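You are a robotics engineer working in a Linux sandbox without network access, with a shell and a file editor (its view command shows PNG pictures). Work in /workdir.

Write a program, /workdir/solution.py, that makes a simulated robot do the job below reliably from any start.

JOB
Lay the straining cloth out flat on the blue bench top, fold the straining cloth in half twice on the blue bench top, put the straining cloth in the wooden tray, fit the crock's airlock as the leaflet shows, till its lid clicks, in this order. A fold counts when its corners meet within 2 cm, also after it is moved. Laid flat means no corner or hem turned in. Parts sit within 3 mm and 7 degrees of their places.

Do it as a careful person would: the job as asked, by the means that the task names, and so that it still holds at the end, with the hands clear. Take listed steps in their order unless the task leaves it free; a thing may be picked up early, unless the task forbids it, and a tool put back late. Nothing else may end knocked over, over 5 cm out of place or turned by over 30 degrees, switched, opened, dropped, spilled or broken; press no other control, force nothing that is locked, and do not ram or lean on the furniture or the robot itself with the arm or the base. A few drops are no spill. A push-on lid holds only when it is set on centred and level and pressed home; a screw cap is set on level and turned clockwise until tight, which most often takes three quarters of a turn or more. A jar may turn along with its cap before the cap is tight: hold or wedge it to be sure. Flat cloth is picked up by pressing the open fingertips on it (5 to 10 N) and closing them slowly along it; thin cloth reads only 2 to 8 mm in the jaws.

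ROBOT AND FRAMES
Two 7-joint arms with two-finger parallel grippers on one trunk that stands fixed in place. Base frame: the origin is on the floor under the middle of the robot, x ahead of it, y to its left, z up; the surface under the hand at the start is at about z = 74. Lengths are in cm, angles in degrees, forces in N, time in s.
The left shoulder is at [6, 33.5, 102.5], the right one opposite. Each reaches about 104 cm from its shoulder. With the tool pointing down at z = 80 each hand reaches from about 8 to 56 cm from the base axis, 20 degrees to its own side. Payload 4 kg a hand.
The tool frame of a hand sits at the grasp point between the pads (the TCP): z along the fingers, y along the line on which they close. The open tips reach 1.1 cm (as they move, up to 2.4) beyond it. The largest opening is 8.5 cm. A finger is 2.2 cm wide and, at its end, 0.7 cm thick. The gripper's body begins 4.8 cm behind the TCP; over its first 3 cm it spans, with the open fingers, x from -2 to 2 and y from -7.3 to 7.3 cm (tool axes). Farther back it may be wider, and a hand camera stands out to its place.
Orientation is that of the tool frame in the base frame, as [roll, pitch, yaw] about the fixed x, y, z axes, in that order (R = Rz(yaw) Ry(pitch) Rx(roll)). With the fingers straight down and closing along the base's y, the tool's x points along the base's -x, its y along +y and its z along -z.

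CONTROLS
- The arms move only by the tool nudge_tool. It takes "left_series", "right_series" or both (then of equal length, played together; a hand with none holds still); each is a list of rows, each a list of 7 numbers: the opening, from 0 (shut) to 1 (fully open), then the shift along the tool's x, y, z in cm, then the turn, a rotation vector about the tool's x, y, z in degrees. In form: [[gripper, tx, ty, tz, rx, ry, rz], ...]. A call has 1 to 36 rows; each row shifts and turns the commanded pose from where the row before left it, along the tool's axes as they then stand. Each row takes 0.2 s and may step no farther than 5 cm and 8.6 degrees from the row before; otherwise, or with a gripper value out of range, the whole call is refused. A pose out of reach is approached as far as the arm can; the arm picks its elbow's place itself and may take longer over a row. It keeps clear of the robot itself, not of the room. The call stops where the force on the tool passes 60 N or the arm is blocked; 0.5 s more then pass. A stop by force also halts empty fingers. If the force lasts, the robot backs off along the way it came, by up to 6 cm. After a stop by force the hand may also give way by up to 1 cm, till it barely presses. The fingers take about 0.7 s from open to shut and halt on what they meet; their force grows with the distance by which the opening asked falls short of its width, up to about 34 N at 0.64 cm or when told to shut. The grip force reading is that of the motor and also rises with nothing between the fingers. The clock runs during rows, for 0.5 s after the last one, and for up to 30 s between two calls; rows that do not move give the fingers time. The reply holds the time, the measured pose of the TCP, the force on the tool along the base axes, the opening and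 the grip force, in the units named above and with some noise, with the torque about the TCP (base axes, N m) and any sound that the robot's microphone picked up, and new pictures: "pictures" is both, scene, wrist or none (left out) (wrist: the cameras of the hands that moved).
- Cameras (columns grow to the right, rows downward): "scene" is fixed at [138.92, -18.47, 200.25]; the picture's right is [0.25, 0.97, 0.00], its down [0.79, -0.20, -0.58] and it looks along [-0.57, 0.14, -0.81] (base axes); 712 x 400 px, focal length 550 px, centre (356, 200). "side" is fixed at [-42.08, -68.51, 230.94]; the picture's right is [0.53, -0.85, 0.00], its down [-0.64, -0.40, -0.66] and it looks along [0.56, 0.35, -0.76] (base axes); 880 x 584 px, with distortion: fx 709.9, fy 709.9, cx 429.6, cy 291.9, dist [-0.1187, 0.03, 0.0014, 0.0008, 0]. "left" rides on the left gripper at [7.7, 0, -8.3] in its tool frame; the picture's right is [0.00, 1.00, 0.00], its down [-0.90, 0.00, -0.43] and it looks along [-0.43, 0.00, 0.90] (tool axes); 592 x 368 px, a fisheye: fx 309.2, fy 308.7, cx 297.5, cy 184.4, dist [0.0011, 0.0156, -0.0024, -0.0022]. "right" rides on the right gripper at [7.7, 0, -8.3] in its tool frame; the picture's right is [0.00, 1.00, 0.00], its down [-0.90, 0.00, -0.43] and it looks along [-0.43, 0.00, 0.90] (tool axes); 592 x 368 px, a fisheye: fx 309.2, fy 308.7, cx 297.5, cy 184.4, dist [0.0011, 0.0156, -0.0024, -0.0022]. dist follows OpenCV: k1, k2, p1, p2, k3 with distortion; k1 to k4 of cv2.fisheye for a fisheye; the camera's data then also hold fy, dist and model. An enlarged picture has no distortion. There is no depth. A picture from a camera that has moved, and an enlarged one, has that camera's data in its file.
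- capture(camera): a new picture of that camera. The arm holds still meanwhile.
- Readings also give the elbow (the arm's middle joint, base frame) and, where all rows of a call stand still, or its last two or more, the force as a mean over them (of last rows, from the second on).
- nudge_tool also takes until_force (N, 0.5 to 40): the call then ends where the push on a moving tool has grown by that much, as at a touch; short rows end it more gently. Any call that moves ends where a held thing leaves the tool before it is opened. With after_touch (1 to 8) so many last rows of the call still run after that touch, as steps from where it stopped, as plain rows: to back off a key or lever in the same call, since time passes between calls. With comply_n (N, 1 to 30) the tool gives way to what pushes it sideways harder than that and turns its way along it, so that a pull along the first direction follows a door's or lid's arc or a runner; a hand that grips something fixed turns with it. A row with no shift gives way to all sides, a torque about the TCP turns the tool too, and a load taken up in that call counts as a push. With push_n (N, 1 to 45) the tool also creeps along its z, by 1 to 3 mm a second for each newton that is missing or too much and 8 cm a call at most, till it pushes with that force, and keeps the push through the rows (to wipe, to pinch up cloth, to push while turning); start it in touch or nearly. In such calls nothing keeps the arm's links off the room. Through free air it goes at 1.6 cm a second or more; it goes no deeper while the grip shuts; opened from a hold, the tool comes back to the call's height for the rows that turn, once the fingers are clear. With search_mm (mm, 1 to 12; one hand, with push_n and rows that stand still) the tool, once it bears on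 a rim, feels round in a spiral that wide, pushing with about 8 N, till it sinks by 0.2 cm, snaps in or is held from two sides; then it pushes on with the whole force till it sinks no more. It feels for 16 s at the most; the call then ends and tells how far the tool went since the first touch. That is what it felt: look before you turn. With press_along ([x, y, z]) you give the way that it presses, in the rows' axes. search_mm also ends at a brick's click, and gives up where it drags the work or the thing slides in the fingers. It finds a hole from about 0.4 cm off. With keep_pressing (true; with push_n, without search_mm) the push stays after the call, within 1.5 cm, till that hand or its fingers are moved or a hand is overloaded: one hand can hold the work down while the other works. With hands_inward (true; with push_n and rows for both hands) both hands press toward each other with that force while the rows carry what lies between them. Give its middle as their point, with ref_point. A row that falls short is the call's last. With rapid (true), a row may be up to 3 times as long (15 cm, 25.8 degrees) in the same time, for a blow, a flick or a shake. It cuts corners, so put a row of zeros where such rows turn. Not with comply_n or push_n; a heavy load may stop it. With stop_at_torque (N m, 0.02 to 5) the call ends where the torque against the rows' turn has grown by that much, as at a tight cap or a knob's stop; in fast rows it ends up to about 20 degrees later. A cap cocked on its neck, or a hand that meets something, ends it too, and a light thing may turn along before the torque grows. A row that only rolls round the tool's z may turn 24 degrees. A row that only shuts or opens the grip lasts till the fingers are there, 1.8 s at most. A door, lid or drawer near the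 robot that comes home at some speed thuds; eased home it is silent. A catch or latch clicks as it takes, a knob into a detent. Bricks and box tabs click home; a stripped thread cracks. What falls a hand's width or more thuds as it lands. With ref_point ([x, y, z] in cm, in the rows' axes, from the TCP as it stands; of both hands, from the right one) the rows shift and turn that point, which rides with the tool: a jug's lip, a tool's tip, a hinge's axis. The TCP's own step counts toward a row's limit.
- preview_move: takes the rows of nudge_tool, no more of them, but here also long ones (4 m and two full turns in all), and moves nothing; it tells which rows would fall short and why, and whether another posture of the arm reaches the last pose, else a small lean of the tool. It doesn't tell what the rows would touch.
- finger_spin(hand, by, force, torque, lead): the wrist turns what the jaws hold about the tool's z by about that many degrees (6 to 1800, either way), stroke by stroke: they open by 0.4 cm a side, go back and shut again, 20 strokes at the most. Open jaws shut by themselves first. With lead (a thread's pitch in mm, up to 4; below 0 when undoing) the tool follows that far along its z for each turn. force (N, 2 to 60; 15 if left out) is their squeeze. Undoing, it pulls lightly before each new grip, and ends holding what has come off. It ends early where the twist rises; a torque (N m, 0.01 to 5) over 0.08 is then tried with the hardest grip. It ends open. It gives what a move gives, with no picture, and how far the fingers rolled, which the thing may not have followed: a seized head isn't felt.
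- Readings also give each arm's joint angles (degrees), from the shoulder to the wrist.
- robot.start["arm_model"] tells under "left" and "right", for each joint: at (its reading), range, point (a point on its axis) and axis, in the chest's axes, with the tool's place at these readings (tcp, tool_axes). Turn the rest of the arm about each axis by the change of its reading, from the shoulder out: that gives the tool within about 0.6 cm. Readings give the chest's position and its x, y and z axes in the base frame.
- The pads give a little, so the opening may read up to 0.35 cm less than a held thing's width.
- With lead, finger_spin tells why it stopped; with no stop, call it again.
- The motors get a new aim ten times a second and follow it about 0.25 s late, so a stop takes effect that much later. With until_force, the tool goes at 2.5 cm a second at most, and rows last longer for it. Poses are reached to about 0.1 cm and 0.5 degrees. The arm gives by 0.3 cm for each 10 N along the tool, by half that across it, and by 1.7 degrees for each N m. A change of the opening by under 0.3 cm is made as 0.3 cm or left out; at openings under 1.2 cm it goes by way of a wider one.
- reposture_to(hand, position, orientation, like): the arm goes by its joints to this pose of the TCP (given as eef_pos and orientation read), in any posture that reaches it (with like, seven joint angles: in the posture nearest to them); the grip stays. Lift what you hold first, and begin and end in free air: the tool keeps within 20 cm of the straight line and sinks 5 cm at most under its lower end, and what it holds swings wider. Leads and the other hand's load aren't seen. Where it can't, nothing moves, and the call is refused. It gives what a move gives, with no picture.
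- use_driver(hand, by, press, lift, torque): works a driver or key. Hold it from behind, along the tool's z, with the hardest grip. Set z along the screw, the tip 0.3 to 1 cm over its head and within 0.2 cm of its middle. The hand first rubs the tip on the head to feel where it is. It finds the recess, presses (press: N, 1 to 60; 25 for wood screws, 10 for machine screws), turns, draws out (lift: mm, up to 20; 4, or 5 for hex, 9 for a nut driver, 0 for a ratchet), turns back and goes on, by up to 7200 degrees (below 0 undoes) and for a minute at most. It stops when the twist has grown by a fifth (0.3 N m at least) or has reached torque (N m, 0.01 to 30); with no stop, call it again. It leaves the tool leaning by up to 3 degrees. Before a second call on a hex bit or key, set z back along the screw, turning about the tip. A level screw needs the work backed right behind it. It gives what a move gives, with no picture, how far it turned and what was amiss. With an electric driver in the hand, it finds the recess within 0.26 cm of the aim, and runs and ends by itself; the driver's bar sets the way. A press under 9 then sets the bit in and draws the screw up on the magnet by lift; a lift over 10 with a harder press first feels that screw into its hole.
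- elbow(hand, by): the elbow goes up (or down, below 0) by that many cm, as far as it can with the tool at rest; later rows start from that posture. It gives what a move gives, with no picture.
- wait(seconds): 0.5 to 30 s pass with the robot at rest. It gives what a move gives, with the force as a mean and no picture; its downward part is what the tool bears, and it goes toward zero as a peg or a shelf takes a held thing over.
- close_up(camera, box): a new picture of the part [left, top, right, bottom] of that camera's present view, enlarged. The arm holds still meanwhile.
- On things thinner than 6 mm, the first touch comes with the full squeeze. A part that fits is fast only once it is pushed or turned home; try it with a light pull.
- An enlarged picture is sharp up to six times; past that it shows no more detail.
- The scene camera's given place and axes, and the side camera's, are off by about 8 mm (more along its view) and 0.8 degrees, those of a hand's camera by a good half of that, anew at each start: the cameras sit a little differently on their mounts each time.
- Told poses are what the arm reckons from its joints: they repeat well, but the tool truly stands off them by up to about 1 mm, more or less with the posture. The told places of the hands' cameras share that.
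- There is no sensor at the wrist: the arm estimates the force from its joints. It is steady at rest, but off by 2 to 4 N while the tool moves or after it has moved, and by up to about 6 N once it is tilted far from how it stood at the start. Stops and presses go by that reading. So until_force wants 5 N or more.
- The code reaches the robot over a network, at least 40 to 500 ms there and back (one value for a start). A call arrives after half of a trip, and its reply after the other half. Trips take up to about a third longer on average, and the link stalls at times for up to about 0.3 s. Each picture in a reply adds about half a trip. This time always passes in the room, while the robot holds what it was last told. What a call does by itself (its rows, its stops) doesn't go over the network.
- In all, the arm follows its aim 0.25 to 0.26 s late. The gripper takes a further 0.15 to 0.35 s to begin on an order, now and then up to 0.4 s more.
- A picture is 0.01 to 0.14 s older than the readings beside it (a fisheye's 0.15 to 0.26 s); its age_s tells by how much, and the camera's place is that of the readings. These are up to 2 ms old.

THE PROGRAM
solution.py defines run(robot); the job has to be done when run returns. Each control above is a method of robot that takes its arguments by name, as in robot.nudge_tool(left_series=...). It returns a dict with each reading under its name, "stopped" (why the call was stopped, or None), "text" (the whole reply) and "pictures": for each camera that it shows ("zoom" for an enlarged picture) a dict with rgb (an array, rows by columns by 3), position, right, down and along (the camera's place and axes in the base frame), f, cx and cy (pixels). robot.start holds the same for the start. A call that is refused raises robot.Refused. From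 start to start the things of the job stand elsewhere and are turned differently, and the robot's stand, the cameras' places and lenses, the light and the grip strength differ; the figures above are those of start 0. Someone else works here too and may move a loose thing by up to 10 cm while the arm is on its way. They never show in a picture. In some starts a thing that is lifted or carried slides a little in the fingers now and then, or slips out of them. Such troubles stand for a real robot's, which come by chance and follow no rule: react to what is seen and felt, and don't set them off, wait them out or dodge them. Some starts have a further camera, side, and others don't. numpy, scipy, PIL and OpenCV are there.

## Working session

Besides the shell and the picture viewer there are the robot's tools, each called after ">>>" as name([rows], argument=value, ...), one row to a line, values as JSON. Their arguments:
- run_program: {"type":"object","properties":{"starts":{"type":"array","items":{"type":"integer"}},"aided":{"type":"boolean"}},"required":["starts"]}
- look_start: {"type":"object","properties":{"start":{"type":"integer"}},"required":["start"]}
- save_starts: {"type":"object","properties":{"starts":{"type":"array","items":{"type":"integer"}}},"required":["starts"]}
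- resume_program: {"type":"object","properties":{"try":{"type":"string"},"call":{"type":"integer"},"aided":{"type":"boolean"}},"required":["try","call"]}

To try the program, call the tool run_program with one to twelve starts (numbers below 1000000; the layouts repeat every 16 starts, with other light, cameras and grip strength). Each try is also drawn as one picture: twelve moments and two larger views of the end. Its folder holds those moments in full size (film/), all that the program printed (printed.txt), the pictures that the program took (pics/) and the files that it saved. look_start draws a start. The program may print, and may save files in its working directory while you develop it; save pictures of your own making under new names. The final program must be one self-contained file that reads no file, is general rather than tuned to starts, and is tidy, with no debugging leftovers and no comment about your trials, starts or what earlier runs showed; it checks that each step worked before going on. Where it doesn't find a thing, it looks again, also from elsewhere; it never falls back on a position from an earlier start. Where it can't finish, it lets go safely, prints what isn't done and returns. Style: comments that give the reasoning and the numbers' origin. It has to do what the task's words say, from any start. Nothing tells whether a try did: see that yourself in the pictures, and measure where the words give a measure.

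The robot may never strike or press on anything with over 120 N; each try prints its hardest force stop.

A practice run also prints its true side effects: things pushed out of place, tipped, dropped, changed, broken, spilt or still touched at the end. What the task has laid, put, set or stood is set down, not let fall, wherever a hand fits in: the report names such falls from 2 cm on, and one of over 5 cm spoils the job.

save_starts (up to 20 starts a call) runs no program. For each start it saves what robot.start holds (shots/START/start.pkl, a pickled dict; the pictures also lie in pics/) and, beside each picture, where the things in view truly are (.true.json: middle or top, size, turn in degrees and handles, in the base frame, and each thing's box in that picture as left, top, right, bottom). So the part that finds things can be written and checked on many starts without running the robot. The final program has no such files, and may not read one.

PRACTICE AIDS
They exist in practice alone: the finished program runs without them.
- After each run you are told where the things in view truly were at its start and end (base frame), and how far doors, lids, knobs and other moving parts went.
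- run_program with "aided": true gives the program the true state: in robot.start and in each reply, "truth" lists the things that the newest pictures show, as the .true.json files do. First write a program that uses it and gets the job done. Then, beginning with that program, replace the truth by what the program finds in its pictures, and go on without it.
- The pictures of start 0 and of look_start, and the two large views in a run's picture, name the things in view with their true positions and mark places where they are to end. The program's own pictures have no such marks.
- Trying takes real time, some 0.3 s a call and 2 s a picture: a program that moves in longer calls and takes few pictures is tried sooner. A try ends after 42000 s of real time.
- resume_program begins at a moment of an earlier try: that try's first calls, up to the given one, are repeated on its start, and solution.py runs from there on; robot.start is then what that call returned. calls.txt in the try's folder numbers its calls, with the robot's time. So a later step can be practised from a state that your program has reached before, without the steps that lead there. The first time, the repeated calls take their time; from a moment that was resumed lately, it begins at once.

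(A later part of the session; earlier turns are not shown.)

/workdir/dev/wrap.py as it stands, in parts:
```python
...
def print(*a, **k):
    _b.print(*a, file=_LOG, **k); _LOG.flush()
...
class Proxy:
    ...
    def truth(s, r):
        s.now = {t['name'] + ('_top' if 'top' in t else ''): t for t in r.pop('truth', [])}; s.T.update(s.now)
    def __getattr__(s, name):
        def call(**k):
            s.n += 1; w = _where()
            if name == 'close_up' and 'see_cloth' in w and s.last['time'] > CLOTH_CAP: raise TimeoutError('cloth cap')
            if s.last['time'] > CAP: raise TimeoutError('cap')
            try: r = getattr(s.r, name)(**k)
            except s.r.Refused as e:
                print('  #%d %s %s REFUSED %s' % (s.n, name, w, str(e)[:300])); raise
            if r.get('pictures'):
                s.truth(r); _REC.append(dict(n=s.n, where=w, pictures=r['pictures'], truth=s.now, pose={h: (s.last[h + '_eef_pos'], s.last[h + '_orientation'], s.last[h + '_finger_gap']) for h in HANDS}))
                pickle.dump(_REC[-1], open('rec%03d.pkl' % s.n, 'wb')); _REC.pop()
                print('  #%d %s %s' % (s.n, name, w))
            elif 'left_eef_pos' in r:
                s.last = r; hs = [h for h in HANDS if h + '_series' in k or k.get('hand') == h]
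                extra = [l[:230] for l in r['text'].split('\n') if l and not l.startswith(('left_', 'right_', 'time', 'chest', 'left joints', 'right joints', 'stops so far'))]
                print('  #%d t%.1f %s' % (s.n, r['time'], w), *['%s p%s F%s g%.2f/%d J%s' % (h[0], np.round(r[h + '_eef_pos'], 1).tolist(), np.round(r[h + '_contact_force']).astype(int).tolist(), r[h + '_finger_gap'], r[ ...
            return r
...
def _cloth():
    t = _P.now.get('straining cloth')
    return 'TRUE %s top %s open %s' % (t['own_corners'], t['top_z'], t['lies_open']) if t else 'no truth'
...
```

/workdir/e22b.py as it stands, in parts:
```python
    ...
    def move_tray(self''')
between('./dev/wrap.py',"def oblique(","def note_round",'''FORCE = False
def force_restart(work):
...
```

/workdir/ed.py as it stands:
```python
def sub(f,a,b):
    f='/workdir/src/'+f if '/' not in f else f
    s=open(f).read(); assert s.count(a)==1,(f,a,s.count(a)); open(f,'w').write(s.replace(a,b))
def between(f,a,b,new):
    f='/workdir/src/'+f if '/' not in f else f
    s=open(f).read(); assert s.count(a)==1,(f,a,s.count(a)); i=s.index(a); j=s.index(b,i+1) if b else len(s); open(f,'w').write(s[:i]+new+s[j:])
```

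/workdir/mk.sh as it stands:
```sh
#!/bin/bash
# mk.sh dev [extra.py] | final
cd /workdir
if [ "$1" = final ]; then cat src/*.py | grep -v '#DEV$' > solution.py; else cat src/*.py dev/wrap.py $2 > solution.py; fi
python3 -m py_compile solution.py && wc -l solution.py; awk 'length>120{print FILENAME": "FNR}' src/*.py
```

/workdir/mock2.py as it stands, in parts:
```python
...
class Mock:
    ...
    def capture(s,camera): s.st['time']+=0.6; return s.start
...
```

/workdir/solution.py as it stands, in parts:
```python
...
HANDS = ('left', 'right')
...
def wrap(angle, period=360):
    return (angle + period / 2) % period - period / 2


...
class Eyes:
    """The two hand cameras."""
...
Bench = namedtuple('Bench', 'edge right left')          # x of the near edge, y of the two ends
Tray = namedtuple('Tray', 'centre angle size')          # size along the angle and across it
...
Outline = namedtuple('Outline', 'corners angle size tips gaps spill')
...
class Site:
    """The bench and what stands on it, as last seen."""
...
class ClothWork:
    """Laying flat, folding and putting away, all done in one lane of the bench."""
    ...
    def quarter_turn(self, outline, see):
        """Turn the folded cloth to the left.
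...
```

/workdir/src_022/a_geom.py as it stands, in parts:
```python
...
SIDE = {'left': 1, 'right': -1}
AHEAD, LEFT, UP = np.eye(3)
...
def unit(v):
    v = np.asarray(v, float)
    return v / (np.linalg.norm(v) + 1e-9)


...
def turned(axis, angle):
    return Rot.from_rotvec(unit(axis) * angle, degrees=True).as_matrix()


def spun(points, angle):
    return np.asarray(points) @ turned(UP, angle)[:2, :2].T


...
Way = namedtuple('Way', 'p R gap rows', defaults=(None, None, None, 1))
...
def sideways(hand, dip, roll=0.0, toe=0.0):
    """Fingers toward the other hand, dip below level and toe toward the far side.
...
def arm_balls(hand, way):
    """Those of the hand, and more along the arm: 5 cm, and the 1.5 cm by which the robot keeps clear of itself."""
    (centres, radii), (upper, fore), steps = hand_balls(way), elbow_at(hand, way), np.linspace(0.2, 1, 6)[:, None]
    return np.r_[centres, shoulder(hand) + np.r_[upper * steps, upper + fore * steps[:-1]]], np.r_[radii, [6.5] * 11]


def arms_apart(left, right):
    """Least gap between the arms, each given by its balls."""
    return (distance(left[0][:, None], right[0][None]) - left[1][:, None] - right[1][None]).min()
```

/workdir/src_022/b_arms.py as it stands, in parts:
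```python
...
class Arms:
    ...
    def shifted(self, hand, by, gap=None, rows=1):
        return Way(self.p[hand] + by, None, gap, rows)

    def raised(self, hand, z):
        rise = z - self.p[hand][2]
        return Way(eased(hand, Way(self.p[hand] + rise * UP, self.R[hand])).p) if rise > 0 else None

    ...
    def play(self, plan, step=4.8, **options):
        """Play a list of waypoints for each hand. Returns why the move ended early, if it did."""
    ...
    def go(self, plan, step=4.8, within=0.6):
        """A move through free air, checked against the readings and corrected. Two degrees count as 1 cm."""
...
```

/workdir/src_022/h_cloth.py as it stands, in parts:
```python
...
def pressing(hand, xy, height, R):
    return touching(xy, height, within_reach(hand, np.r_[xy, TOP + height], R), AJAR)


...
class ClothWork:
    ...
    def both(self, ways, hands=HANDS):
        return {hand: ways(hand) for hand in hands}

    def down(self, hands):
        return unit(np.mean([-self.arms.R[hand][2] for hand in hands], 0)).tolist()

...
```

View /workdir/v/a.png

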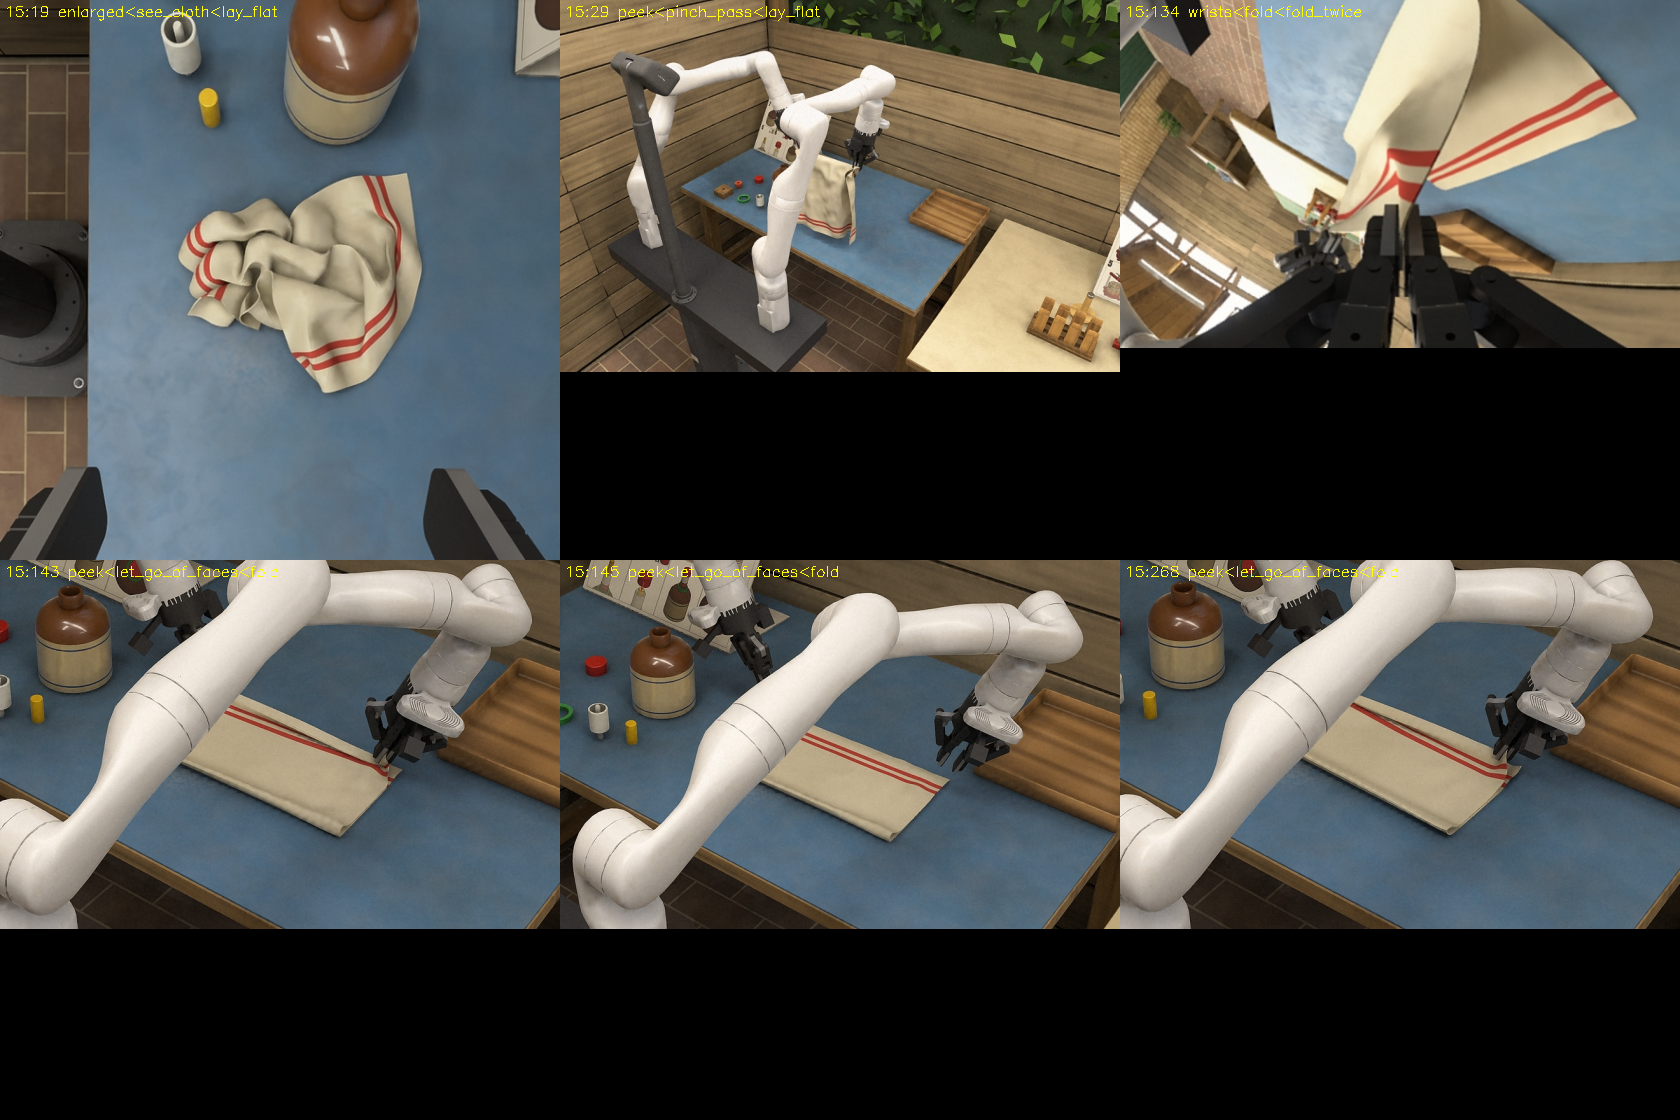

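```bash
cd /workdir; cat src/c_see.py | sed -n 95,200p; sed -n 1,60p src/d_find.py; grep -A3 -E "^  #175 " runs/022_start14/log.txt | cut -c1-400; head -30 runs/022_start14/log.txt | grep "^lane"
```

```text
        points = np.dstack([self.points, np.full((rows, columns), z)])
        pixels = picture.project(points).astype(np.float32)
        self.rgb = cv2.remap(picture.rgb, pixels[..., 0], pixels[..., 1], cv2.INTER_LINEAR,
                             borderMode=cv2.BORDER_REPLICATE)
        self.seen = ((pixels > 1) & (pixels < np.array(picture.rgb.shape[1::-1]) - 2)).all(2)
        rays = (points - picture.position) / distance(points, picture.position)[..., None]
        for ball, radius in list(zip(*hand_balls(picture.pose)))[:10]:      # the hand's own fingers
            self.seen &= rays @ unit(ball - picture.position) < math.cos(radius / distance(ball, picture.position))
        # Colours are log ratios, which shade doesn't change, and the bench's blue takes out the camera's cast:
        # against white it has 0.28 more blue and 0.18 more green than red.
        light = np.log(cv2.GaussianBlur(self.rgb.astype(np.float32), (0, 0), 0.8) + 3)
        ratios = light[..., :1] - light[..., [2, 1]]
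        blue = (ratios[..., 0] < -0.12) & self.seen
        cast = np.median(ratios[blue], 0) + (0.28, 0.18) if blue.mean() > 0.05 else (0, 0)
        self.warm, self.red = np.moveaxis(ratios - cast, -1, 0)
        self.hue, self.strength = np.degrees(np.arctan2(self.red, self.warm)), np.hypot(self.red, self.warm)
        self.light = light.max(2) - (np.median(light.max(2)[blue]) if blue.any() else light.mean())

    def place(self, cells):
        return self.origin + np.asarray(cells) / self.density

    def at(self, layer, points):
        cells = (np.asarray(points) - self.origin) * self.density
        return sample(layer.astype(np.float32), cells[..., 0], cells[..., 1])

    def coloured(self, hues, least):
        return (self.hue > hues[0]) & (self.hue < hues[1]) & (self.strength > least) & self.seen

    def bench(self):
        return (self.warm < -0.08) & (self.red > -0.42) & (self.light > -0.8) & self.seen

    def morph(self, mask, operation, radius):
        return cv2.morphologyEx(mask.astype(np.uint8), operation, disk(radius * self.density)) > 0

    def rim(self, mask):
        contours = cv2.findContours(mask.astype(np.uint8), cv2.RETR_EXTERNAL, cv2.CHAIN_APPROX_NONE)[0]
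        return self.place(max(contours, key=len)[:, 0, ::-1])

    def hidden_by(self, posts):
        """What upright cylinders (x, y, radius, top) cover in this view."""
        mask = np.zeros(self.seen.shape, np.uint8)
        for x, y, radius, top in posts:
            rings = [np.r_[(x, y) + radius * heading(a), z] for a in range(0, 360, 30) for z in (TOP, top)]
            cells = (self.picture.on_level(rings, self.z) - self.origin) * self.density
            cv2.fillConvexPoly(mask, cv2.convexHull(cells[:, ::-1].round().astype(np.int32)), 1)
        return mask > 0


class Eyes:
    """The two hand cameras."""

    def __init__(self, arms):
        self.arms = arms
        self.error = {hand: np.zeros(6) for hand in HANDS}
        # Whole pictures with the fingers wide open.
        self.plain = {hand: [Picture(arms.robot.start['pictures'][hand], arms.pose(hand))] for hand in HANDS}

    def viewpoint(self, hand, position, azimuth=0.0, lean=CAMERA_TILT):
        """The waypoint that puts the camera at position. Where it stays short of that, it leans toward there."""
        R = downward(azimuth, lean)
        camera = eased(hand, Way(position - R @ CAMERA, R)).p + R @ CAMERA
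        short = (position - camera)[:2] @ heading(azimuth)
        R = downward(azimuth, lean + math.degrees(math.atan2(short, camera[2] - TOP)))
        return eased(hand, Way(camera - R @ CAMERA, R, OPEN))

    def aim(self, ways):
        """Go up, over to the waypoints, and let the arms come to rest: a picture is up to 0.26 s old."""
        arms = self.arms
        for last_go in (False, True):
            try:
                arms.go({hand: [arms.raised(hand, 100), way, Way()] for hand, way in ways.items()})
                if last_go or not any(map(arms.flipped, ways)):
                    return
            except Trouble:
                if last_go:
                    raise
            arms.rest(list(ways))

    def whole(self, hand):
        data = self.arms.robot.capture(camera=hand)['pictures'][hand]
        picture = Picture(data, self.arms.pose(hand), self.error[hand])
        if picture.pose.gap > OPEN - 0.1:
            self.plain[hand].append(picture)
        return picture

    def calibrate(self, hand):
        """Returns the pictures taken so far, corrected. In their mean the background fades and the fingers stay."""
        last, mean = self.plain[hand][-1], np.mean([each.rgb for each in self.plain[hand]], 0)
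        self.error[hand] = mount_error(dict(last.data, rgb=mean), last.pose)
        self.plain[hand] = [Picture(each.data, each.pose, self.error[hand]) for each in self.plain[hand]]
        return self.plain[hand][1:]

    def enlarged(self, hand, centre, half):
        """An enlarged picture of the level square around centre."""
        pose, earlier = self.arms.pose(hand), self.plain[hand][0]
        square = np.asarray(centre) + np.c_[grid(half, half), np.zeros(9)]
        pixels = earlier.project(earlier.pose.p + (square - pose.p) @ pose.R @ earlier.pose.R.T)
        size = np.array(earlier.rgb.shape[1::-1])
        low = np.clip(pixels.min(0), 0, size - 40)
        box = np.r_[low, np.clip(pixels.max(0), low + 40, size)].astype(int)
        reply = self.arms.robot.close_up(camera=hand, box=box.tolist())
        return Picture(reply['pictures']['zoom'], pose, self.error[hand])

# ------------------------------------------------------------------------------------------ finding things

# Sizes as measured in the pictures. The bench stands square to the robot, with walls behind and on the left and
# the leaflet on its last third.
BENCH_LENGTH, BENCH_DEPTH, LEAFLET = 125.6, 69.6, 43.0
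TRAY_SIDE, TRAY_SHORT_SIDE, TRAY_WALL, TRAY_FLOOR, TRAY_TOP = 26.7, 25.7, 0.8, 74.4, 77.5
NECK_TOP = 89.2

Bench = namedtuple('Bench', 'edge right left')          # x of the near edge, y of the two ends
Tray = namedtuple('Tray', 'centre angle size')          # size along the angle and across it

# Radius and height of what shows from above, its hues and their least strength. The cup is white.
Look = namedtuple('Look', 'radius height hues strength')
LOOKS = {'crock': Look(5.5, 8.8, (16, 34), 0.35), 'ring': Look(2.75, 1.0, (-140, -50), 0.13),
         'lid': Look(2.05, 2.2, (33, 60), 0.4), 'block': Look(3.4, 3.0, (8, 28), 0.3),
         'bung': Look(1.75, 2.8, (24, 42), 0.6), 'cup': Look(1.7, 4.5, None, 0.45),
         'float': Look(0.9, 3.4, (-25, 16), 0.2)}


def border(plan, axis, sign):
    """About where the blue top begins, coming along an axis from below (sign 1) or above (-1), if that shows."""
    blue = largest(plan.morph(plan.bench(), cv2.MORPH_OPEN, 0.6))
    blue, seen, places = (np.moveaxis(layer, axis, 0)[::sign] for layer in (blue, plan.seen, plan.points[..., axis]))
    first, lines = blue.argmax(0), np.arange(blue.shape[1])
    usable = (first > 3) & seen[np.maximum(first - 3, 0), lines]
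    if usable.sum() < 10 * plan.density:
        return None
    return sign * np.percentile(sign * places[first, lines][usable], 15)    # things and glare only hide the border


def find_bench(pictures):
    plans = [Plan(picture, picture.position, np.array([32, 55]), density=4) for picture in pictures]
    edges, ends = ([place for place in (border(plan, *way) for plan in plans) if place is not None]
                   for way in ((0, 1), (1, -1)))
    if not edges or not ends:
        return None
    return Bench(np.median(edges), max(ends) - BENCH_LENGTH, max(ends))


def edge_near(picture, x, lines, reach):
    """x of the bench's edge: the sharpest change of colour near x along the given lines of y. None if unclear."""
    half = np.ptp(lines) / 2
    plan = Plan(picture, (x, min(lines) + half), np.array([reach, half]) + 0.3, density=20)
    change = np.linalg.norm(ndi.gaussian_filter(plan.rgb.astype(np.float32), (2, 4, 0), order=(1, 0, 0)), axis=2)
    columns = ((np.asarray(lines) - plan.origin[1]) * plan.density).astype(int)
    columns = columns[plan.seen[:, columns].all(0)]
    places = plan.points[change[:, columns].argmax(0), 0, 0]
    agreeing = abs(places[:, None] - places) < 0.15
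    if len(places) < 8 or agreeing.sum(1).max() < 0.4 * len(places):
        return None
    return places[agreeing[agreeing.sum(1).argmax()]].mean()


def find_tray(picture, bench):
    """The rectangle of the tray's size that most of the wood's outline lies on, if that is two sides or more.

    So neither cloth that touches the tray matters, nor floor and wall, which are brown too, right behind it.
    """
    plan = Plan(picture, picture.position, 40, TRAY_TOP, 6)
    x, y = np.moveaxis(picture.on_level(np.dstack([plan.points, np.full(plan.seen.shape, TRAY_TOP)]), TOP), -1, 0)
  #175 close_up enlarged<see_cloth<see
SEEN open 0.51 angle 0.0 size [19.5 34.4] gaps [0.1 0.1 0.1 0.1] sides [ 0.3 -0.1  0.1 -0. ] spill 0.4 corners [[58.1, -8.3], [58.0, -43.0], [77.4, -42.8], [77.5, -8.4]] 
     TRUE [[77.7, -8.2, 74.8], [77.2, -42.4, 74.8], [77.5, -42.6, 74.2], [77.4, -8.1, 74.1]] top 75.1 open 0.53
MISSES [0.28 0.86 0.06 0.94] [0.51 0.14]
lane -25.200144603526738 bench Bench(edge=np.float64(42.040362283557194), right=np.float64(-68.00014460352673), left=np.float64(57.59985539647326)) Tray(centre=array([ 70.33, -47.92]), angle=np.float64(-10.5), size=array([26.7, 25.7])) {'crock': array([69.05, 12.24]), 'ring': array([67.75, 36.01]), 'lid': array([62.75, 27.09]), 'block': array([50.55, 35.92]), 'bung': array([49.95, 48.84]), 'cup': array([50.16, 23.96]), 'float': array([67.91, 42.22])}
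```

```bash
cd /workdir; cp solution.py solution_022.py; python3 - <<'E'
from ed import *
sub('./dev/wrap.py',"""                s.last = r; hs =""","""                if 'truth' in r: s.truth(r); print('     NOW', _cloth())
                s.last = r; hs =""")
E
cat > dev/r0.py <<'E'
def _site(robot):
    site = Site(robot); site.bench = Bench(42.040362, -68.000145, 57.599855)
    site.tray = Tray(np.array([96.0, -55.2]), 0.0, np.array([26.7, 25.7]))
    site.things = {k: np.array(v) for k, v in {'crock': [69.05, 12.24], 'ring': [67.75, 36.01], 'lid': [62.75, 27.09], 'block': [50.55, 35.92], 'bung': [49.95, 48.84], 'cup': [50.16, 23.96], 'float': [67.91, 42.22]}.items()}
    site.cloth_y = -25.6
    return site
def _eyes(s, arms): s.arms = arms; s.error = {hand: np.zeros(6) for hand in HANDS}; s.plain = {hand: [] for hand in HANDS}
Eyes.__init__ = _eyes
def peek(tag):
    _P.capture(camera='scene'); print('PEEK', tag, _cloth())
FOLDED = Outline(np.array([[58.1, -8.3], [58.0, -43.0], [77.4, -42.8], [77.5, -8.4]]), 0.0, np.array([19.5, 34.4]), None, np.zeros(4), 0)
E
cat > dev/r1.py <<'E'
def _run(robot):
    print(list(robot.start), list(robot.start.get('pictures') or []))
    site = _site(robot); work = ClothWork(site); peek('start')
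    work.quarter_turn(FOLDED, lambda size: None)
E
cat dev/r0.py dev/r1.py > /tmp/r.py; ./mk.sh dev /tmp/r.py
```

```text
2183 solution.py
```

>>> resume_program(try="022_start14", call=174, aided=true)

```text
start 14: the program ran to its end; ended at 372 s after 6 calls; force stops 0; side effects: none; picture: runs/023_start14/film.png
truly, at the start (base frame, cm): straining cloth middle [58.0, -6.4, 76.0], its own corners [[55.2, 2.0, 74.1], [47.2, -4.5, 74.3], [55.0, -16.2, 74.1], [63.0, -7.8, 80.3]], 24% lying open; blue bench top top [77.0, -4.9, 74.0], turned -90.0 degrees; wooden tray top [70.7, -47.9, 74.4], turned -100.0 degrees; cider crock middle [68.7, 12.4, 81.6], turned 54.0 degrees; green neck ring middle [67.8, 36.2, 74.5], turned -94.0 degrees; rubber bung middle [49.8, 49.2, 75.4], turned -130.0 degrees; airlock cup middle [50.2, 23.8, 77.5], turned -27.0 degrees; yellow float middle [68.2, 42.7, 76.0], turned 22.0 degrees; red airlock lid middle [62.8, 27.1, 75.1], turned 17.0 degrees; drilled block middle [50.5, 36.1, 75.5], turned -90.0 degrees
truly, at the end (base frame, cm): straining cloth middle [62.7, -22.5, 74.2], its own corners [[46.1, -14.0, 74.9], [79.6, -13.0, 74.6], [80.1, -12.6, 74.1], [46.3, -13.5, 74.1]], 48% lying open; blue bench top top [77.0, -4.9, 74.0], turned -90.0 degrees; wooden tray top [97.2, -55.6, 74.4], turned -90.0 degrees; cider crock middle [68.7, 12.4, 81.6], turned 54.0 degrees; green neck ring middle [67.8, 36.2, 74.5], turned -94.0 degrees; rubber bung middle [49.8, 49.2, 75.4], turned -130.0 degrees; airlock cup middle [50.2, 23.8, 77.5], turned -27.0 degrees; yellow float middle [68.2, 42.7, 76.0], turned 22.0 degrees; red airlock lid middle [62.8, 27.1, 75.1], turned 17.0 degrees; wooden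 tray middle [97.2, -55.6, 75.7], turned -90.0 degrees
```

```bash
cd /workdir; cat runs/023_start14/log.txt | cut -c1-300; cat runs/023_start14/calls.txt | tail -8
```

```text
['stopped', 'text', 'time', 'left_eef_pos', 'left_orientation', 'left_contact_force', 'left_ft_torque', 'left_finger_gap', 'left_gripper_force', 'left_joint angles', 'left_elbow', 'right_eef_pos', 'right_orientation', 'right_contact_force', 'right_ft_torque', 'right_finger_gap', 'right_gripper_force
  #1 capture peek
PEEK start TRUE [[77.7, -8.2, 74.8], [77.2, -42.4, 74.8], [77.5, -42.6, 74.2], [77.4, -8.1, 74.1]] top 75.1 open 0.53
     NOW TRUE [[77.7, -8.2, 74.8], [77.2, -42.4, 74.8], [77.5, -42.6, 74.2], [77.4, -8.1, 74.1]] top 75.1 open 0.53
  #2 t361.6 slide<quarter_turn | l p[64.0, -12.9, 80.0] F[1, -2, -1] g1.48/0 J[22, 71, -13, 39, -22, 66, 33] | r p[71.6, -38.6, 79.8] F[2, 0, 1] g1.48/0 J[-9, 54, 15, 79, -57, 48, 11]
     NOW TRUE [[77.7, -8.2, 74.8], [77.2, -42.4, 74.8], [77.5, -42.6, 74.2], [77.4, -8.1, 74.1]] top 75.1 open 0.53
  #3 t363.0 slide<quarter_turn | l p[64.1, -12.9, 77.7] F[1, -2, 0] g1.48/0 J[21, 73, -14, 39, -22, 64, 34] | r p[71.6, -38.6, 77.5] F[1, -1, 0] g1.48/0 J[-9, 56, 14, 79, -58, 46, 13]
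     NOW TRUE [[46.3, -13.9, 74.9], [79.6, -13.0, 74.5], [80.2, -12.6, 74.1], [46.5, -13.4, 74.1]] top 75.3 open 0.48
  #4 t369.7 slide<quarter_turn | l p[48.3, -28.5, 76.7] F[3, 1, 3] g1.51/0 J[74, 62, 32, 74, -45, 25, -72] | r p[76.0, -18.5, 76.5] F[0, 0, 3] g1.40/0 J[2, 72, 6, 38, -33, 71, 61]
     NOW TRUE [[46.1, -14.0, 74.9], [79.6, -13.0, 74.6], [80.1, -12.6, 74.1], [46.3, -13.5, 74.1]] top 75.2 open 0.48
  #5 t371.5 slide<quarter_turn | l p[46.3, -29.3, 82.5] F[1, -2, -1] g1.48/0 J[78, 57, 36, 73, -42, 31, -77] | r p[77.9, -17.9, 82.2] F[2, 0, -1] g1.60/0 J[2, 73, 6, 25, -32, 82, 54]
  #6 capture peek<slide<quarter_turn
PEEK slid TRUE [[46.1, -14.0, 74.9], [79.6, -13.0, 74.6], [80.1, -12.6, 74.1], [46.3, -13.5, 74.1]] top 75.2 open 0.48
END 371.5
173 347.4 s nudge_tool
174 351.4 s nudge_tool
175 352.9 s capture
176 361.6 s nudge_tool
177 363.0 s nudge_tool
178 369.7 s nudge_tool
179 371.5 s nudge_tool
180 371.7 s capture
```

```bash
cd /workdir; cat > dev/r2.py <<'E'
def slide(self, spots, pivot, target, turn):
    arms = self.arms
    def pose(hand, k, height, dip, outward=0.0):
        spot = spots[hand] + outward * SIDE[hand] * unit(spots['left'] - spots['right'])
        xy = pivot + (target - pivot) * k + spun(spot - pivot, turn * k)
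        return pressing(hand, xy, height, turned(UP, turn * (k - 0.5)) @ sideways(hand, dip))
    dip = max((80, 70, 60), key=lambda dip: min(4, arms_apart(*(arm_balls(hand, pose(hand, 1, 0, dip)) for hand in HANDS))))
    arms.go(self.both(lambda hand: [arms.raised(hand, 95)] + [pose(hand, 0, z, dip) for z in (20, 3)]))
    arms.play(self.both(lambda hand: [pose(hand, 0, 0.7, dip)]), 1.1)
    outward, steps = 1.2 / math.tan(math.radians(dip)), np.linspace(0, 1, int(abs(turn) / E['deg']) + 2)
    ways = self.both(lambda hand: [pose(hand, k, 0.7, dip, outward)._replace(rows=1 if k else 8) for k in steps])
    cuts = [0] + [int(c * len(steps)) or 1 for c in E.get('cuts', [])] + [None]
    for a, b in zip(cuts, cuts[1:]):
        arms.play(self.both(lambda hand: (ways[hand] + [Way()])[a:b]), E['step'], push_n=E['push'], press_along=self.down(HANDS))
    apart = unit(arms.p['left'] - arms.p['right'])
    arms.play(self.both(lambda hand: [arms.shifted(hand, 1.5 * UP), arms.shifted(hand, 6 * UP + 2 * SIDE[hand] * apart)]))
ClothWork.slide = slide
def _run(robot):
    site = _site(robot); work = ClothWork(site); peek('start'); print(E)
    work.quarter_turn(FOLDED, lambda size: None)
E
cat > t40.py <<'E'
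import re,sys,ast,glob,numpy as np
f=sorted(glob.glob('runs/*_start14/log.txt'))[-1] if len(sys.argv)<2 else 'runs/%s_start14/log.txt'%sys.argv[1]; print(f)
for l in open(f):
    m=re.search(r'TRUE (\[\[.*?\]\])',l)
    if m:
        C=np.array(ast.literal_eval(m.group(1))); u=C[3,:2]-C[2,:2]; u/=np.linalg.norm(u); v=np.array([u[1],-u[0]])
        print('   top-bottom (fwd, left, up): L %.1f %.1f %.1f  R %.1f %.1f %.1f  len %.1f ang %.0f'%(*[x for a,b in((0,3),(1,2)) for x in ((C[a]-C[b])[:2]@v,(C[a]-C[b])[:2]@u,(C[a]-C[b])[2])],np.linalg.norm(C[3]-C[2]),np.degrees(np.arctan2(*u[::-1]))))
    else: print(re.sub(r' J\[.*?\]','',l.rstrip())[:200])
E
cat > rr.sh <<'E'
#!/bin/bash
cd /workdir; (cat dev/r0.py $1; echo "E = dict($2)") > /tmp/r.py; ./mk.sh dev /tmp/r.py; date
E
chmod +x rr.sh; python3 t40.py 023; ./rr.sh dev/r2.py "push=15, step=1.5, deg=5"
```

```text
runs/023_start14/log.txt
['stopped', 'text', 'time', 'left_eef_pos', 'left_orientation', 'left_contact_force', 'left_ft_torque', 'left_finger_gap', 'left_gripper_force', 'left_joint angles', 'left_elbow', 'right_eef_pos', 'ri
  #1 capture peek
   top-bottom (fwd, left, up): L 0.3 -0.1 0.7  R -0.3 0.2 0.6  len 34.5 ang 90
   top-bottom (fwd, left, up): L 0.3 -0.1 0.7  R -0.3 0.2 0.6  len 34.5 ang 90
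  #2 t361.6 slide<quarter_turn | l p[64.0, -12.9, 80.0] F[1, -2, -1] g1.48/0 | r p[71.6, -38.6, 79.8] F[2, 0, 1] g1.48/0
   top-bottom (fwd, left, up): L 0.3 -0.1 0.7  R -0.3 0.2 0.6  len 34.5 ang 90
  #3 t363.0 slide<quarter_turn | l p[64.1, -12.9, 77.7] F[1, -2, 0] g1.48/0 | r p[71.6, -38.6, 77.5] F[1, -1, 0] g1.48/0
   top-bottom (fwd, left, up): L -0.5 0.2 0.8  R -0.4 0.6 0.4  len 33.7 ang -179
  #4 t369.7 slide<quarter_turn | l p[48.3, -28.5, 76.7] F[3, 1, 3] g1.51/0 | r p[76.0, -18.5, 76.5] F[0, 0, 3] g1.40/0
   top-bottom (fwd, left, up): L -0.5 0.2 0.8  R -0.4 0.5 0.5  len 33.8 ang -178
  #5 t371.5 slide<quarter_turn | l p[46.3, -29.3, 82.5] F[1, -2, -1] g1.48/0 | r p[77.9, -17.9, 82.2] F[2, 0, -1] g1.60/0
  #6 capture peek<slide<quarter_turn
   top-bottom (fwd, left, up): L -0.5 0.2 0.8  R -0.4 0.5 0.5  len 33.8 ang -178
END 371.5
2200 solution.py
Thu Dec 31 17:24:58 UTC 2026
```

>>> resume_program(try="022_start14", call=174, aided=true)

```text
start 14: the program ran to its end; ended at 369 s after 5 calls; force stops 0; side effects: none; picture: runs/024_start14/film.png
truly, at the start (base frame, cm): straining cloth middle [58.0, -6.4, 76.0], its own corners [[55.2, 2.0, 74.1], [47.2, -4.5, 74.3], [55.0, -16.2, 74.1], [63.0, -7.8, 80.3]], 24% lying open; blue bench top top [77.0, -4.9, 74.0], turned -90.0 degrees; wooden tray top [70.7, -47.9, 74.4], turned -100.0 degrees; cider crock middle [68.7, 12.4, 81.6], turned 54.0 degrees; green neck ring middle [67.8, 36.2, 74.5], turned -94.0 degrees; rubber bung middle [49.8, 49.2, 75.4], turned -130.0 degrees; airlock cup middle [50.2, 23.8, 77.5], turned -27.0 degrees; yellow float middle [68.2, 42.7, 76.0], turned 22.0 degrees; red airlock lid middle [62.8, 27.1, 75.1], turned 17.0 degrees; drilled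 block middle [50.5, 36.1, 75.5], turned -90.0 degrees
truly, at the end (base frame, cm): straining cloth middle [62.8, -22.5, 74.2], its own corners [[46.2, -14.4, 74.9], [79.5, -12.7, 74.6], [80.0, -12.3, 74.1], [46.3, -14.2, 74.1]], 48% lying open; blue bench top top [77.0, -4.9, 74.0], turned -90.0 degrees; wooden tray top [97.2, -55.6, 74.4], turned -90.0 degrees; cider crock middle [68.7, 12.4, 81.6], turned 54.0 degrees; green neck ring middle [67.8, 36.2, 74.5], turned -94.0 degrees; rubber bung middle [49.8, 49.2, 75.4], turned -130.0 degrees; airlock cup middle [50.2, 23.8, 77.5], turned -27.0 degrees; yellow float middle [68.2, 42.7, 76.0], turned 22.0 degrees; red airlock lid middle [62.8, 27.1, 75.1], turned 17.0 degrees; wooden tray middle [97.2, -55.6, 75.7], turned -90.0 degrees
```

```bash
cd /workdir; python3 t40.py;  ./rr.sh dev/r2.py "push=8, step=1.5, deg=5, cuts=[0,0.25,0.5,0.75]"
```

```text
runs/024_start14/log.txt
  #1 capture peek
   top-bottom (fwd, left, up): L 0.3 -0.1 0.7  R -0.3 0.2 0.6  len 34.5 ang 90
{'push': 15, 'step': 1.5, 'deg': 5}
   top-bottom (fwd, left, up): L 0.3 -0.1 0.7  R -0.3 0.2 0.6  len 34.5 ang 90
  #2 t358.8 slide<quarter_turn | l p[64.1, -12.9, 79.9] F[2, -1, -1] g1.48/0 | r p[71.6, -38.6, 79.8] F[2, -1, 0] g1.48/0
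   top-bottom (fwd, left, up): L 0.3 -0.1 0.7  R -0.3 0.2 0.6  len 34.5 ang 90
  #3 t360.0 slide<quarter_turn | l p[64.0, -12.9, 77.6] F[1, -2, 0] g1.48/0 | r p[71.6, -38.6, 77.5] F[2, 0, 0] g1.48/0
   top-bottom (fwd, left, up): L -0.0 -0.2 0.8  R -0.2 0.4 0.4  len 33.5 ang -177
  #4 t366.7 slide<quarter_turn | l p[48.2, -29.1, 76.0] F[3, 3, 7] g1.57/0 | r p[76.5, -18.3, 76.5] F[2, -3, 9] g1.28/0
   top-bottom (fwd, left, up): L -0.2 0.1 0.8  R -0.4 0.5 0.5  len 33.8 ang -177
  #5 t368.5 slide<quarter_turn | l p[45.9, -30.0, 81.3] F[1, -2, -1] g1.44/0 | r p[78.1, -17.4, 81.4] F[1, 0, 0] g1.51/0
END 368.5
2200 solution.py
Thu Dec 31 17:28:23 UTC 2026
```

>>> resume_program(try="022_start14", call=174, aided=true)

```text
start 14: the program ran to its end; ended at 371 s after 9 calls; force stops 0; side effects: none; picture: runs/025_start14/film.png
truly, at the start (base frame, cm): straining cloth middle [58.0, -6.4, 76.0], its own corners [[55.2, 2.0, 74.1], [47.2, -4.5, 74.3], [55.0, -16.2, 74.1], [63.0, -7.8, 80.3]], 24% lying open; blue bench top top [77.0, -4.9, 74.0], turned -90.0 degrees; wooden tray top [70.7, -47.9, 74.4], turned -100.0 degrees; cider crock middle [68.7, 12.4, 81.6], turned 54.0 degrees; green neck ring middle [67.8, 36.2, 74.5], turned -94.0 degrees; rubber bung middle [49.8, 49.2, 75.4], turned -130.0 degrees; airlock cup middle [50.2, 23.8, 77.5], turned -27.0 degrees; yellow float middle [68.2, 42.7, 76.0], turned 22.0 degrees; red airlock lid middle [62.8, 27.1, 75.1], turned 17.0 degrees; drilled block middle [50.5, 36.1, 75.5], turned -90.0 degrees
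truly, at the end (base frame, cm): straining cloth middle [59.8, -25.2, 74.3], its own corners [[42.7, -17.1, 74.8], [76.3, -16.0, 74.6], [78.1, -16.6, 74.4], [44.9, -14.1, 74.2]], 50% lying open; blue bench top top [77.0, -4.9, 74.0], turned -90.0 degrees; wooden tray top [97.2, -55.6, 74.4], turned -90.0 degrees; cider crock middle [68.7, 12.4, 81.6], turned 54.0 degrees; green neck ring middle [67.8, 36.2, 74.5], turned -94.0 degrees; rubber bung middle [49.8, 49.2, 75.4], turned -130.0 degrees; airlock cup middle [50.2, 23.8, 77.5], turned -27.0 degrees; yellow float middle [68.2, 42.7, 76.0], turned 22.0 degrees; red airlock lid middle [62.8, 27.1, 75.1], turned 17.0 degrees; wooden tray middle [97.2, -55.6, 75.7], turned -90.0 degrees
```

```bash
cd /workdir; python3 t40.py
```

```text
runs/025_start14/log.txt
  #1 capture peek
   top-bottom (fwd, left, up): L 0.3 -0.1 0.7  R -0.3 0.2 0.6  len 34.5 ang 90
{'push': 8, 'step': 1.5, 'deg': 5, 'cuts': [0, 0.25, 0.5, 0.75]}
   top-bottom (fwd, left, up): L 0.3 -0.1 0.7  R -0.3 0.2 0.6  len 34.5 ang 90
  #2 t359.4 slide<quarter_turn | l p[64.0, -12.9, 80.0] F[1, -2, 0] g1.48/0 | r p[71.6, -38.6, 79.8] F[2, -1, 0] g1.48/0
   top-bottom (fwd, left, up): L 0.3 -0.1 0.7  R -0.3 0.2 0.6  len 34.5 ang 90
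  #3 t360.6 slide<quarter_turn | l p[64.0, -12.9, 77.7] F[1, -2, 1] g1.48/0 | r p[71.6, -38.6, 77.5] F[2, -1, 1] g1.48/0
   top-bottom (fwd, left, up): L 0.2 -0.1 0.7  R -0.4 0.2 0.6  len 34.5 ang 93
  #4 t362.9 slide<quarter_turn | l p[63.5, -13.0, 76.6] F[3, -1, 5] g1.57/0 | r p[72.1, -38.6, 76.6] F[0, -2, 4] g1.51/0
   top-bottom (fwd, left, up): L -0.7 0.0 0.9  R -0.3 0.4 0.4  len 34.4 ang 109
  #5 t364.7 slide<quarter_turn | l p[57.8, -14.0, 76.8] F[3, -2, 3] g1.51/0 | r p[75.1, -36.5, 76.8] F[-1, -1, 4] g1.51/0
   top-bottom (fwd, left, up): L -1.0 -0.4 0.9  R -0.0 0.3 0.2  len 34.0 ang 132
  #6 t366.3 slide<quarter_turn | l p[52.7, -17.9, 76.8] F[3, -2, 2] g1.48/0 | r p[78.3, -31.8, 76.8] F[0, -1, 2] g1.51/0
   top-bottom (fwd, left, up): L -1.2 -0.6 0.8  R 0.5 0.3 0.1  len 34.3 ang 155
  #7 t368.0 slide<quarter_turn | l p[49.4, -23.2, 76.8] F[3, -2, 2] g1.51/0 | r p[78.3, -25.5, 77.1] F[0, -1, 3] g1.48/0
   top-bottom (fwd, left, up): L -1.3 -0.3 0.7  R 0.8 1.0 0.7  len 34.1 ang 177
  #8 t369.8 slide<quarter_turn | l p[48.6, -28.8, 76.9] F[2, 1, 3] g1.48/0 | r p[75.7, -19.1, 77.1] F[1, 0, 4] g1.48/0
   top-bottom (fwd, left, up): L -3.2 2.0 0.6  R 0.5 1.8 0.2  len 33.3 ang 176
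  #9 t371.2 slide<quarter_turn | l p[46.6, -29.5, 82.6] F[1, -2, -2] g1.48/0 | r p[77.5, -18.5, 82.7] F[2, 0, 0] g1.48/0
END 371.2
```

```bash
cd /workdir; ./rr.sh dev/r2.py "push=21, step=1.5, deg=5"
```

```text
2200 solution.py
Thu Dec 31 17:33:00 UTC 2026
```

>>> resume_program(try="022_start14", call=174, aided=true)

```text
start 14: the program ran to its end; ended at 369 s after 5 calls; force stops 0; side effects: none; picture: runs/026_start14/film.png
truly, at the start (base frame, cm): straining cloth middle [58.0, -6.4, 76.0], its own corners [[55.2, 2.0, 74.1], [47.2, -4.5, 74.3], [55.0, -16.2, 74.1], [63.0, -7.8, 80.3]], 24% lying open; blue bench top top [77.0, -4.9, 74.0], turned -90.0 degrees; wooden tray top [70.7, -47.9, 74.4], turned -100.0 degrees; cider crock middle [68.7, 12.4, 81.6], turned 54.0 degrees; green neck ring middle [67.8, 36.2, 74.5], turned -94.0 degrees; rubber bung middle [49.8, 49.2, 75.4], turned -130.0 degrees; airlock cup middle [50.2, 23.8, 77.5], turned -27.0 degrees; yellow float middle [68.2, 42.7, 76.0], turned 22.0 degrees; red airlock lid middle [62.8, 27.1, 75.1], turned 17.0 degrees; drilled block middle [50.5, 36.1, 75.5], turned -90.0 degrees
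truly, at the end (base frame, cm): straining cloth middle [61.0, -23.9, 74.2], its own corners [[43.7, -16.8, 74.8], [76.6, -13.6, 74.6], [78.1, -12.9, 74.3], [44.7, -15.6, 74.1]], 48% lying open; blue bench top top [77.0, -4.9, 74.0], turned -90.0 degrees; wooden tray top [97.2, -55.6, 74.4], turned -90.0 degrees; cider crock middle [68.7, 12.4, 81.6], turned 54.0 degrees; green neck ring middle [67.8, 36.2, 74.5], turned -94.0 degrees; rubber bung middle [49.8, 49.2, 75.4], turned -130.0 degrees; airlock cup middle [50.2, 23.8, 77.5], turned -27.0 degrees; yellow float middle [68.2, 42.7, 76.0], turned 22.0 degrees; red airlock lid middle [62.8, 27.1, 75.1], turned 17.0 degrees; wooden tray middle [97.2, -55.6, 75.7], turned -90.0 degrees
```

```bash
cd /workdir; python3 t40.py;  ./rr.sh dev/r2.py "push=15, step=1.5, deg=5, cuts=[0,0.25,0.5,0.75]"
```

```text
runs/026_start14/log.txt
  #1 capture peek
   top-bottom (fwd, left, up): L 0.3 -0.1 0.7  R -0.3 0.2 0.6  len 34.5 ang 90
{'push': 21, 'step': 1.5, 'deg': 5}
   top-bottom (fwd, left, up): L 0.3 -0.1 0.7  R -0.3 0.2 0.6  len 34.5 ang 90
  #2 t359.5 slide<quarter_turn | l p[64.1, -12.9, 80.0] F[1, -2, -1] g1.48/0 | r p[71.6, -38.6, 79.9] F[4, -2, 0] g1.48/0
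   top-bottom (fwd, left, up): L 0.3 -0.1 0.7  R -0.3 0.2 0.6  len 34.5 ang 90
  #3 t360.7 slide<quarter_turn | l p[64.0, -12.9, 77.8] F[0, -2, 0] g1.48/0 | r p[71.6, -38.7, 77.6] F[3, 0, 1] g1.48/0
   top-bottom (fwd, left, up): L -0.4 -0.7 0.9  R -0.3 0.7 0.8  len 33.1 ang -176
  #4 t367.4 slide<quarter_turn | l p[48.9, -29.1, 76.0] F[10, 8, 14] g1.37/1 | r p[76.5, -18.4, 76.4] F[-6, -9, 16] g1.37/2
   top-bottom (fwd, left, up): L -1.1 1.1 0.7  R -0.6 1.6 0.3  len 33.5 ang -175
  #5 t369.4 slide<quarter_turn | l p[45.7, -30.4, 80.6] F[2, -2, -1] g1.51/0 | r p[78.2, -17.2, 81.0] F[-1, 0, 0] g1.57/0
END 369.4
2200 solution.py
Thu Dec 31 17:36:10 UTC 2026
```

>>> resume_program(try="022_start14", call=174, aided=true)

```text
start 14: the program ran to its end; ended at 375 s after 9 calls; force stops 0; side effects: none; picture: runs/027_start14/film.png
truly, at the start (base frame, cm): straining cloth middle [58.0, -6.4, 76.0], its own corners [[55.2, 2.0, 74.1], [47.2, -4.5, 74.3], [55.0, -16.2, 74.1], [63.0, -7.8, 80.3]], 24% lying open; blue bench top top [77.0, -4.9, 74.0], turned -90.0 degrees; wooden tray top [70.7, -47.9, 74.4], turned -100.0 degrees; cider crock middle [68.7, 12.4, 81.6], turned 54.0 degrees; green neck ring middle [67.8, 36.2, 74.5], turned -94.0 degrees; rubber bung middle [49.8, 49.2, 75.4], turned -130.0 degrees; airlock cup middle [50.2, 23.8, 77.5], turned -27.0 degrees; yellow float middle [68.2, 42.7, 76.0], turned 22.0 degrees; red airlock lid middle [62.8, 27.1, 75.1], turned 17.0 degrees; drilled block middle [50.5, 36.1, 75.5], turned -90.0 degrees
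truly, at the end (base frame, cm): straining cloth middle [61.6, -24.4, 74.2], its own corners [[45.0, -16.2, 74.9], [78.1, -13.8, 74.6], [78.2, -13.5, 74.1], [44.8, -16.1, 74.1]], 49% lying open; blue bench top top [77.0, -4.9, 74.0], turned -90.0 degrees; wooden tray top [97.2, -55.6, 74.4], turned -90.0 degrees; cider crock middle [68.7, 12.4, 81.6], turned 54.0 degrees; green neck ring middle [67.8, 36.2, 74.5], turned -94.0 degrees; rubber bung middle [49.8, 49.2, 75.4], turned -130.0 degrees; airlock cup middle [50.2, 23.8, 77.5], turned -27.0 degrees; yellow float middle [68.2, 42.7, 76.0], turned 22.0 degrees; red airlock lid middle [62.8, 27.1, 75.1], turned 17.0 degrees; wooden tray middle [97.2, -55.6, 75.7], turned -90.0 degrees
```

```bash
cd /workdir; python3 t40.py; ls runs/025_start14/film
```

```text
runs/027_start14/log.txt
  #1 capture peek
   top-bottom (fwd, left, up): L 0.3 -0.1 0.7  R -0.3 0.2 0.6  len 34.5 ang 90
{'push': 15, 'step': 1.5, 'deg': 5, 'cuts': [0, 0.25, 0.5, 0.75]}
   top-bottom (fwd, left, up): L 0.3 -0.1 0.7  R -0.3 0.2 0.6  len 34.5 ang 90
  #2 t359.9 slide<quarter_turn | l p[64.1, -12.9, 79.9] F[1, -2, -1] g1.48/0 | r p[71.6, -38.6, 79.8] F[1, 0, 0] g1.48/0
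   top-bottom (fwd, left, up): L 0.3 -0.1 0.7  R -0.3 0.2 0.6  len 34.5 ang 90
  #3 t361.1 slide<quarter_turn | l p[64.0, -12.9, 77.6] F[1, -2, 0] g1.48/0 | r p[71.6, -38.6, 77.5] F[2, 0, 1] g1.48/0
   top-bottom (fwd, left, up): L 0.2 -0.1 0.7  R -0.4 0.1 0.7  len 33.9 ang 96
  #4 t363.9 slide<quarter_turn | l p[63.4, -13.5, 76.2] F[3, 0, 12] g1.48/0 | r p[72.6, -37.9, 76.0] F[-1, -2, 10] g1.37/1
   top-bottom (fwd, left, up): L 0.1 -0.2 0.8  R -0.4 0.3 0.3  len 34.1 ang 114
  #5 t366.8 slide<quarter_turn | l p[57.6, -14.3, 76.0] F[5, -1, 8] g1.48/0 | r p[75.2, -36.1, 75.9] F[1, -1, 10] g1.64/1
   top-bottom (fwd, left, up): L 0.1 -0.2 0.8  R -0.3 0.2 0.4  len 33.5 ang 137
  #6 t368.7 slide<quarter_turn | l p[52.7, -18.2, 76.0] F[6, 0, 5] g1.48/0 | r p[78.2, -31.6, 76.0] F[-5, -1, 6] g1.60/0
   top-bottom (fwd, left, up): L -0.1 -0.3 0.8  R -0.2 0.0 0.5  len 33.7 ang 161
  #7 t370.6 slide<quarter_turn | l p[49.0, -23.6, 76.0] F[2, 1, 4] g1.48/0 | r p[78.4, -25.1, 76.3] F[1, -2, 4] g1.57/0
   top-bottom (fwd, left, up): L -0.0 -0.2 0.8  R -0.3 0.1 0.4  len 33.7 ang -175
  #8 t372.6 slide<quarter_turn | l p[48.6, -29.4, 76.0] F[0, 3, 6] g1.48/0 | r p[75.6, -18.7, 76.5] F[0, -2, 7] g1.57/0
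   top-bottom (fwd, left, up): L -0.1 -0.2 0.8  R -0.3 0.1 0.5  len 33.5 ang -176
  #9 t374.6 slide<quarter_turn | l p[46.7, -30.1, 81.5] F[2, -1, -1] g1.31/0 | r p[77.2, -18.0, 81.7] F[1, 0, -1] g1.44/0
END 374.6
00_347s.png
01_347s.png
02_352s.png
03_352s.png
04_352s.png
05_352s.png
06_371s.png
07_371s.png
08_371s.png
09_371s.png
10_371s.png
11_371s.png
```

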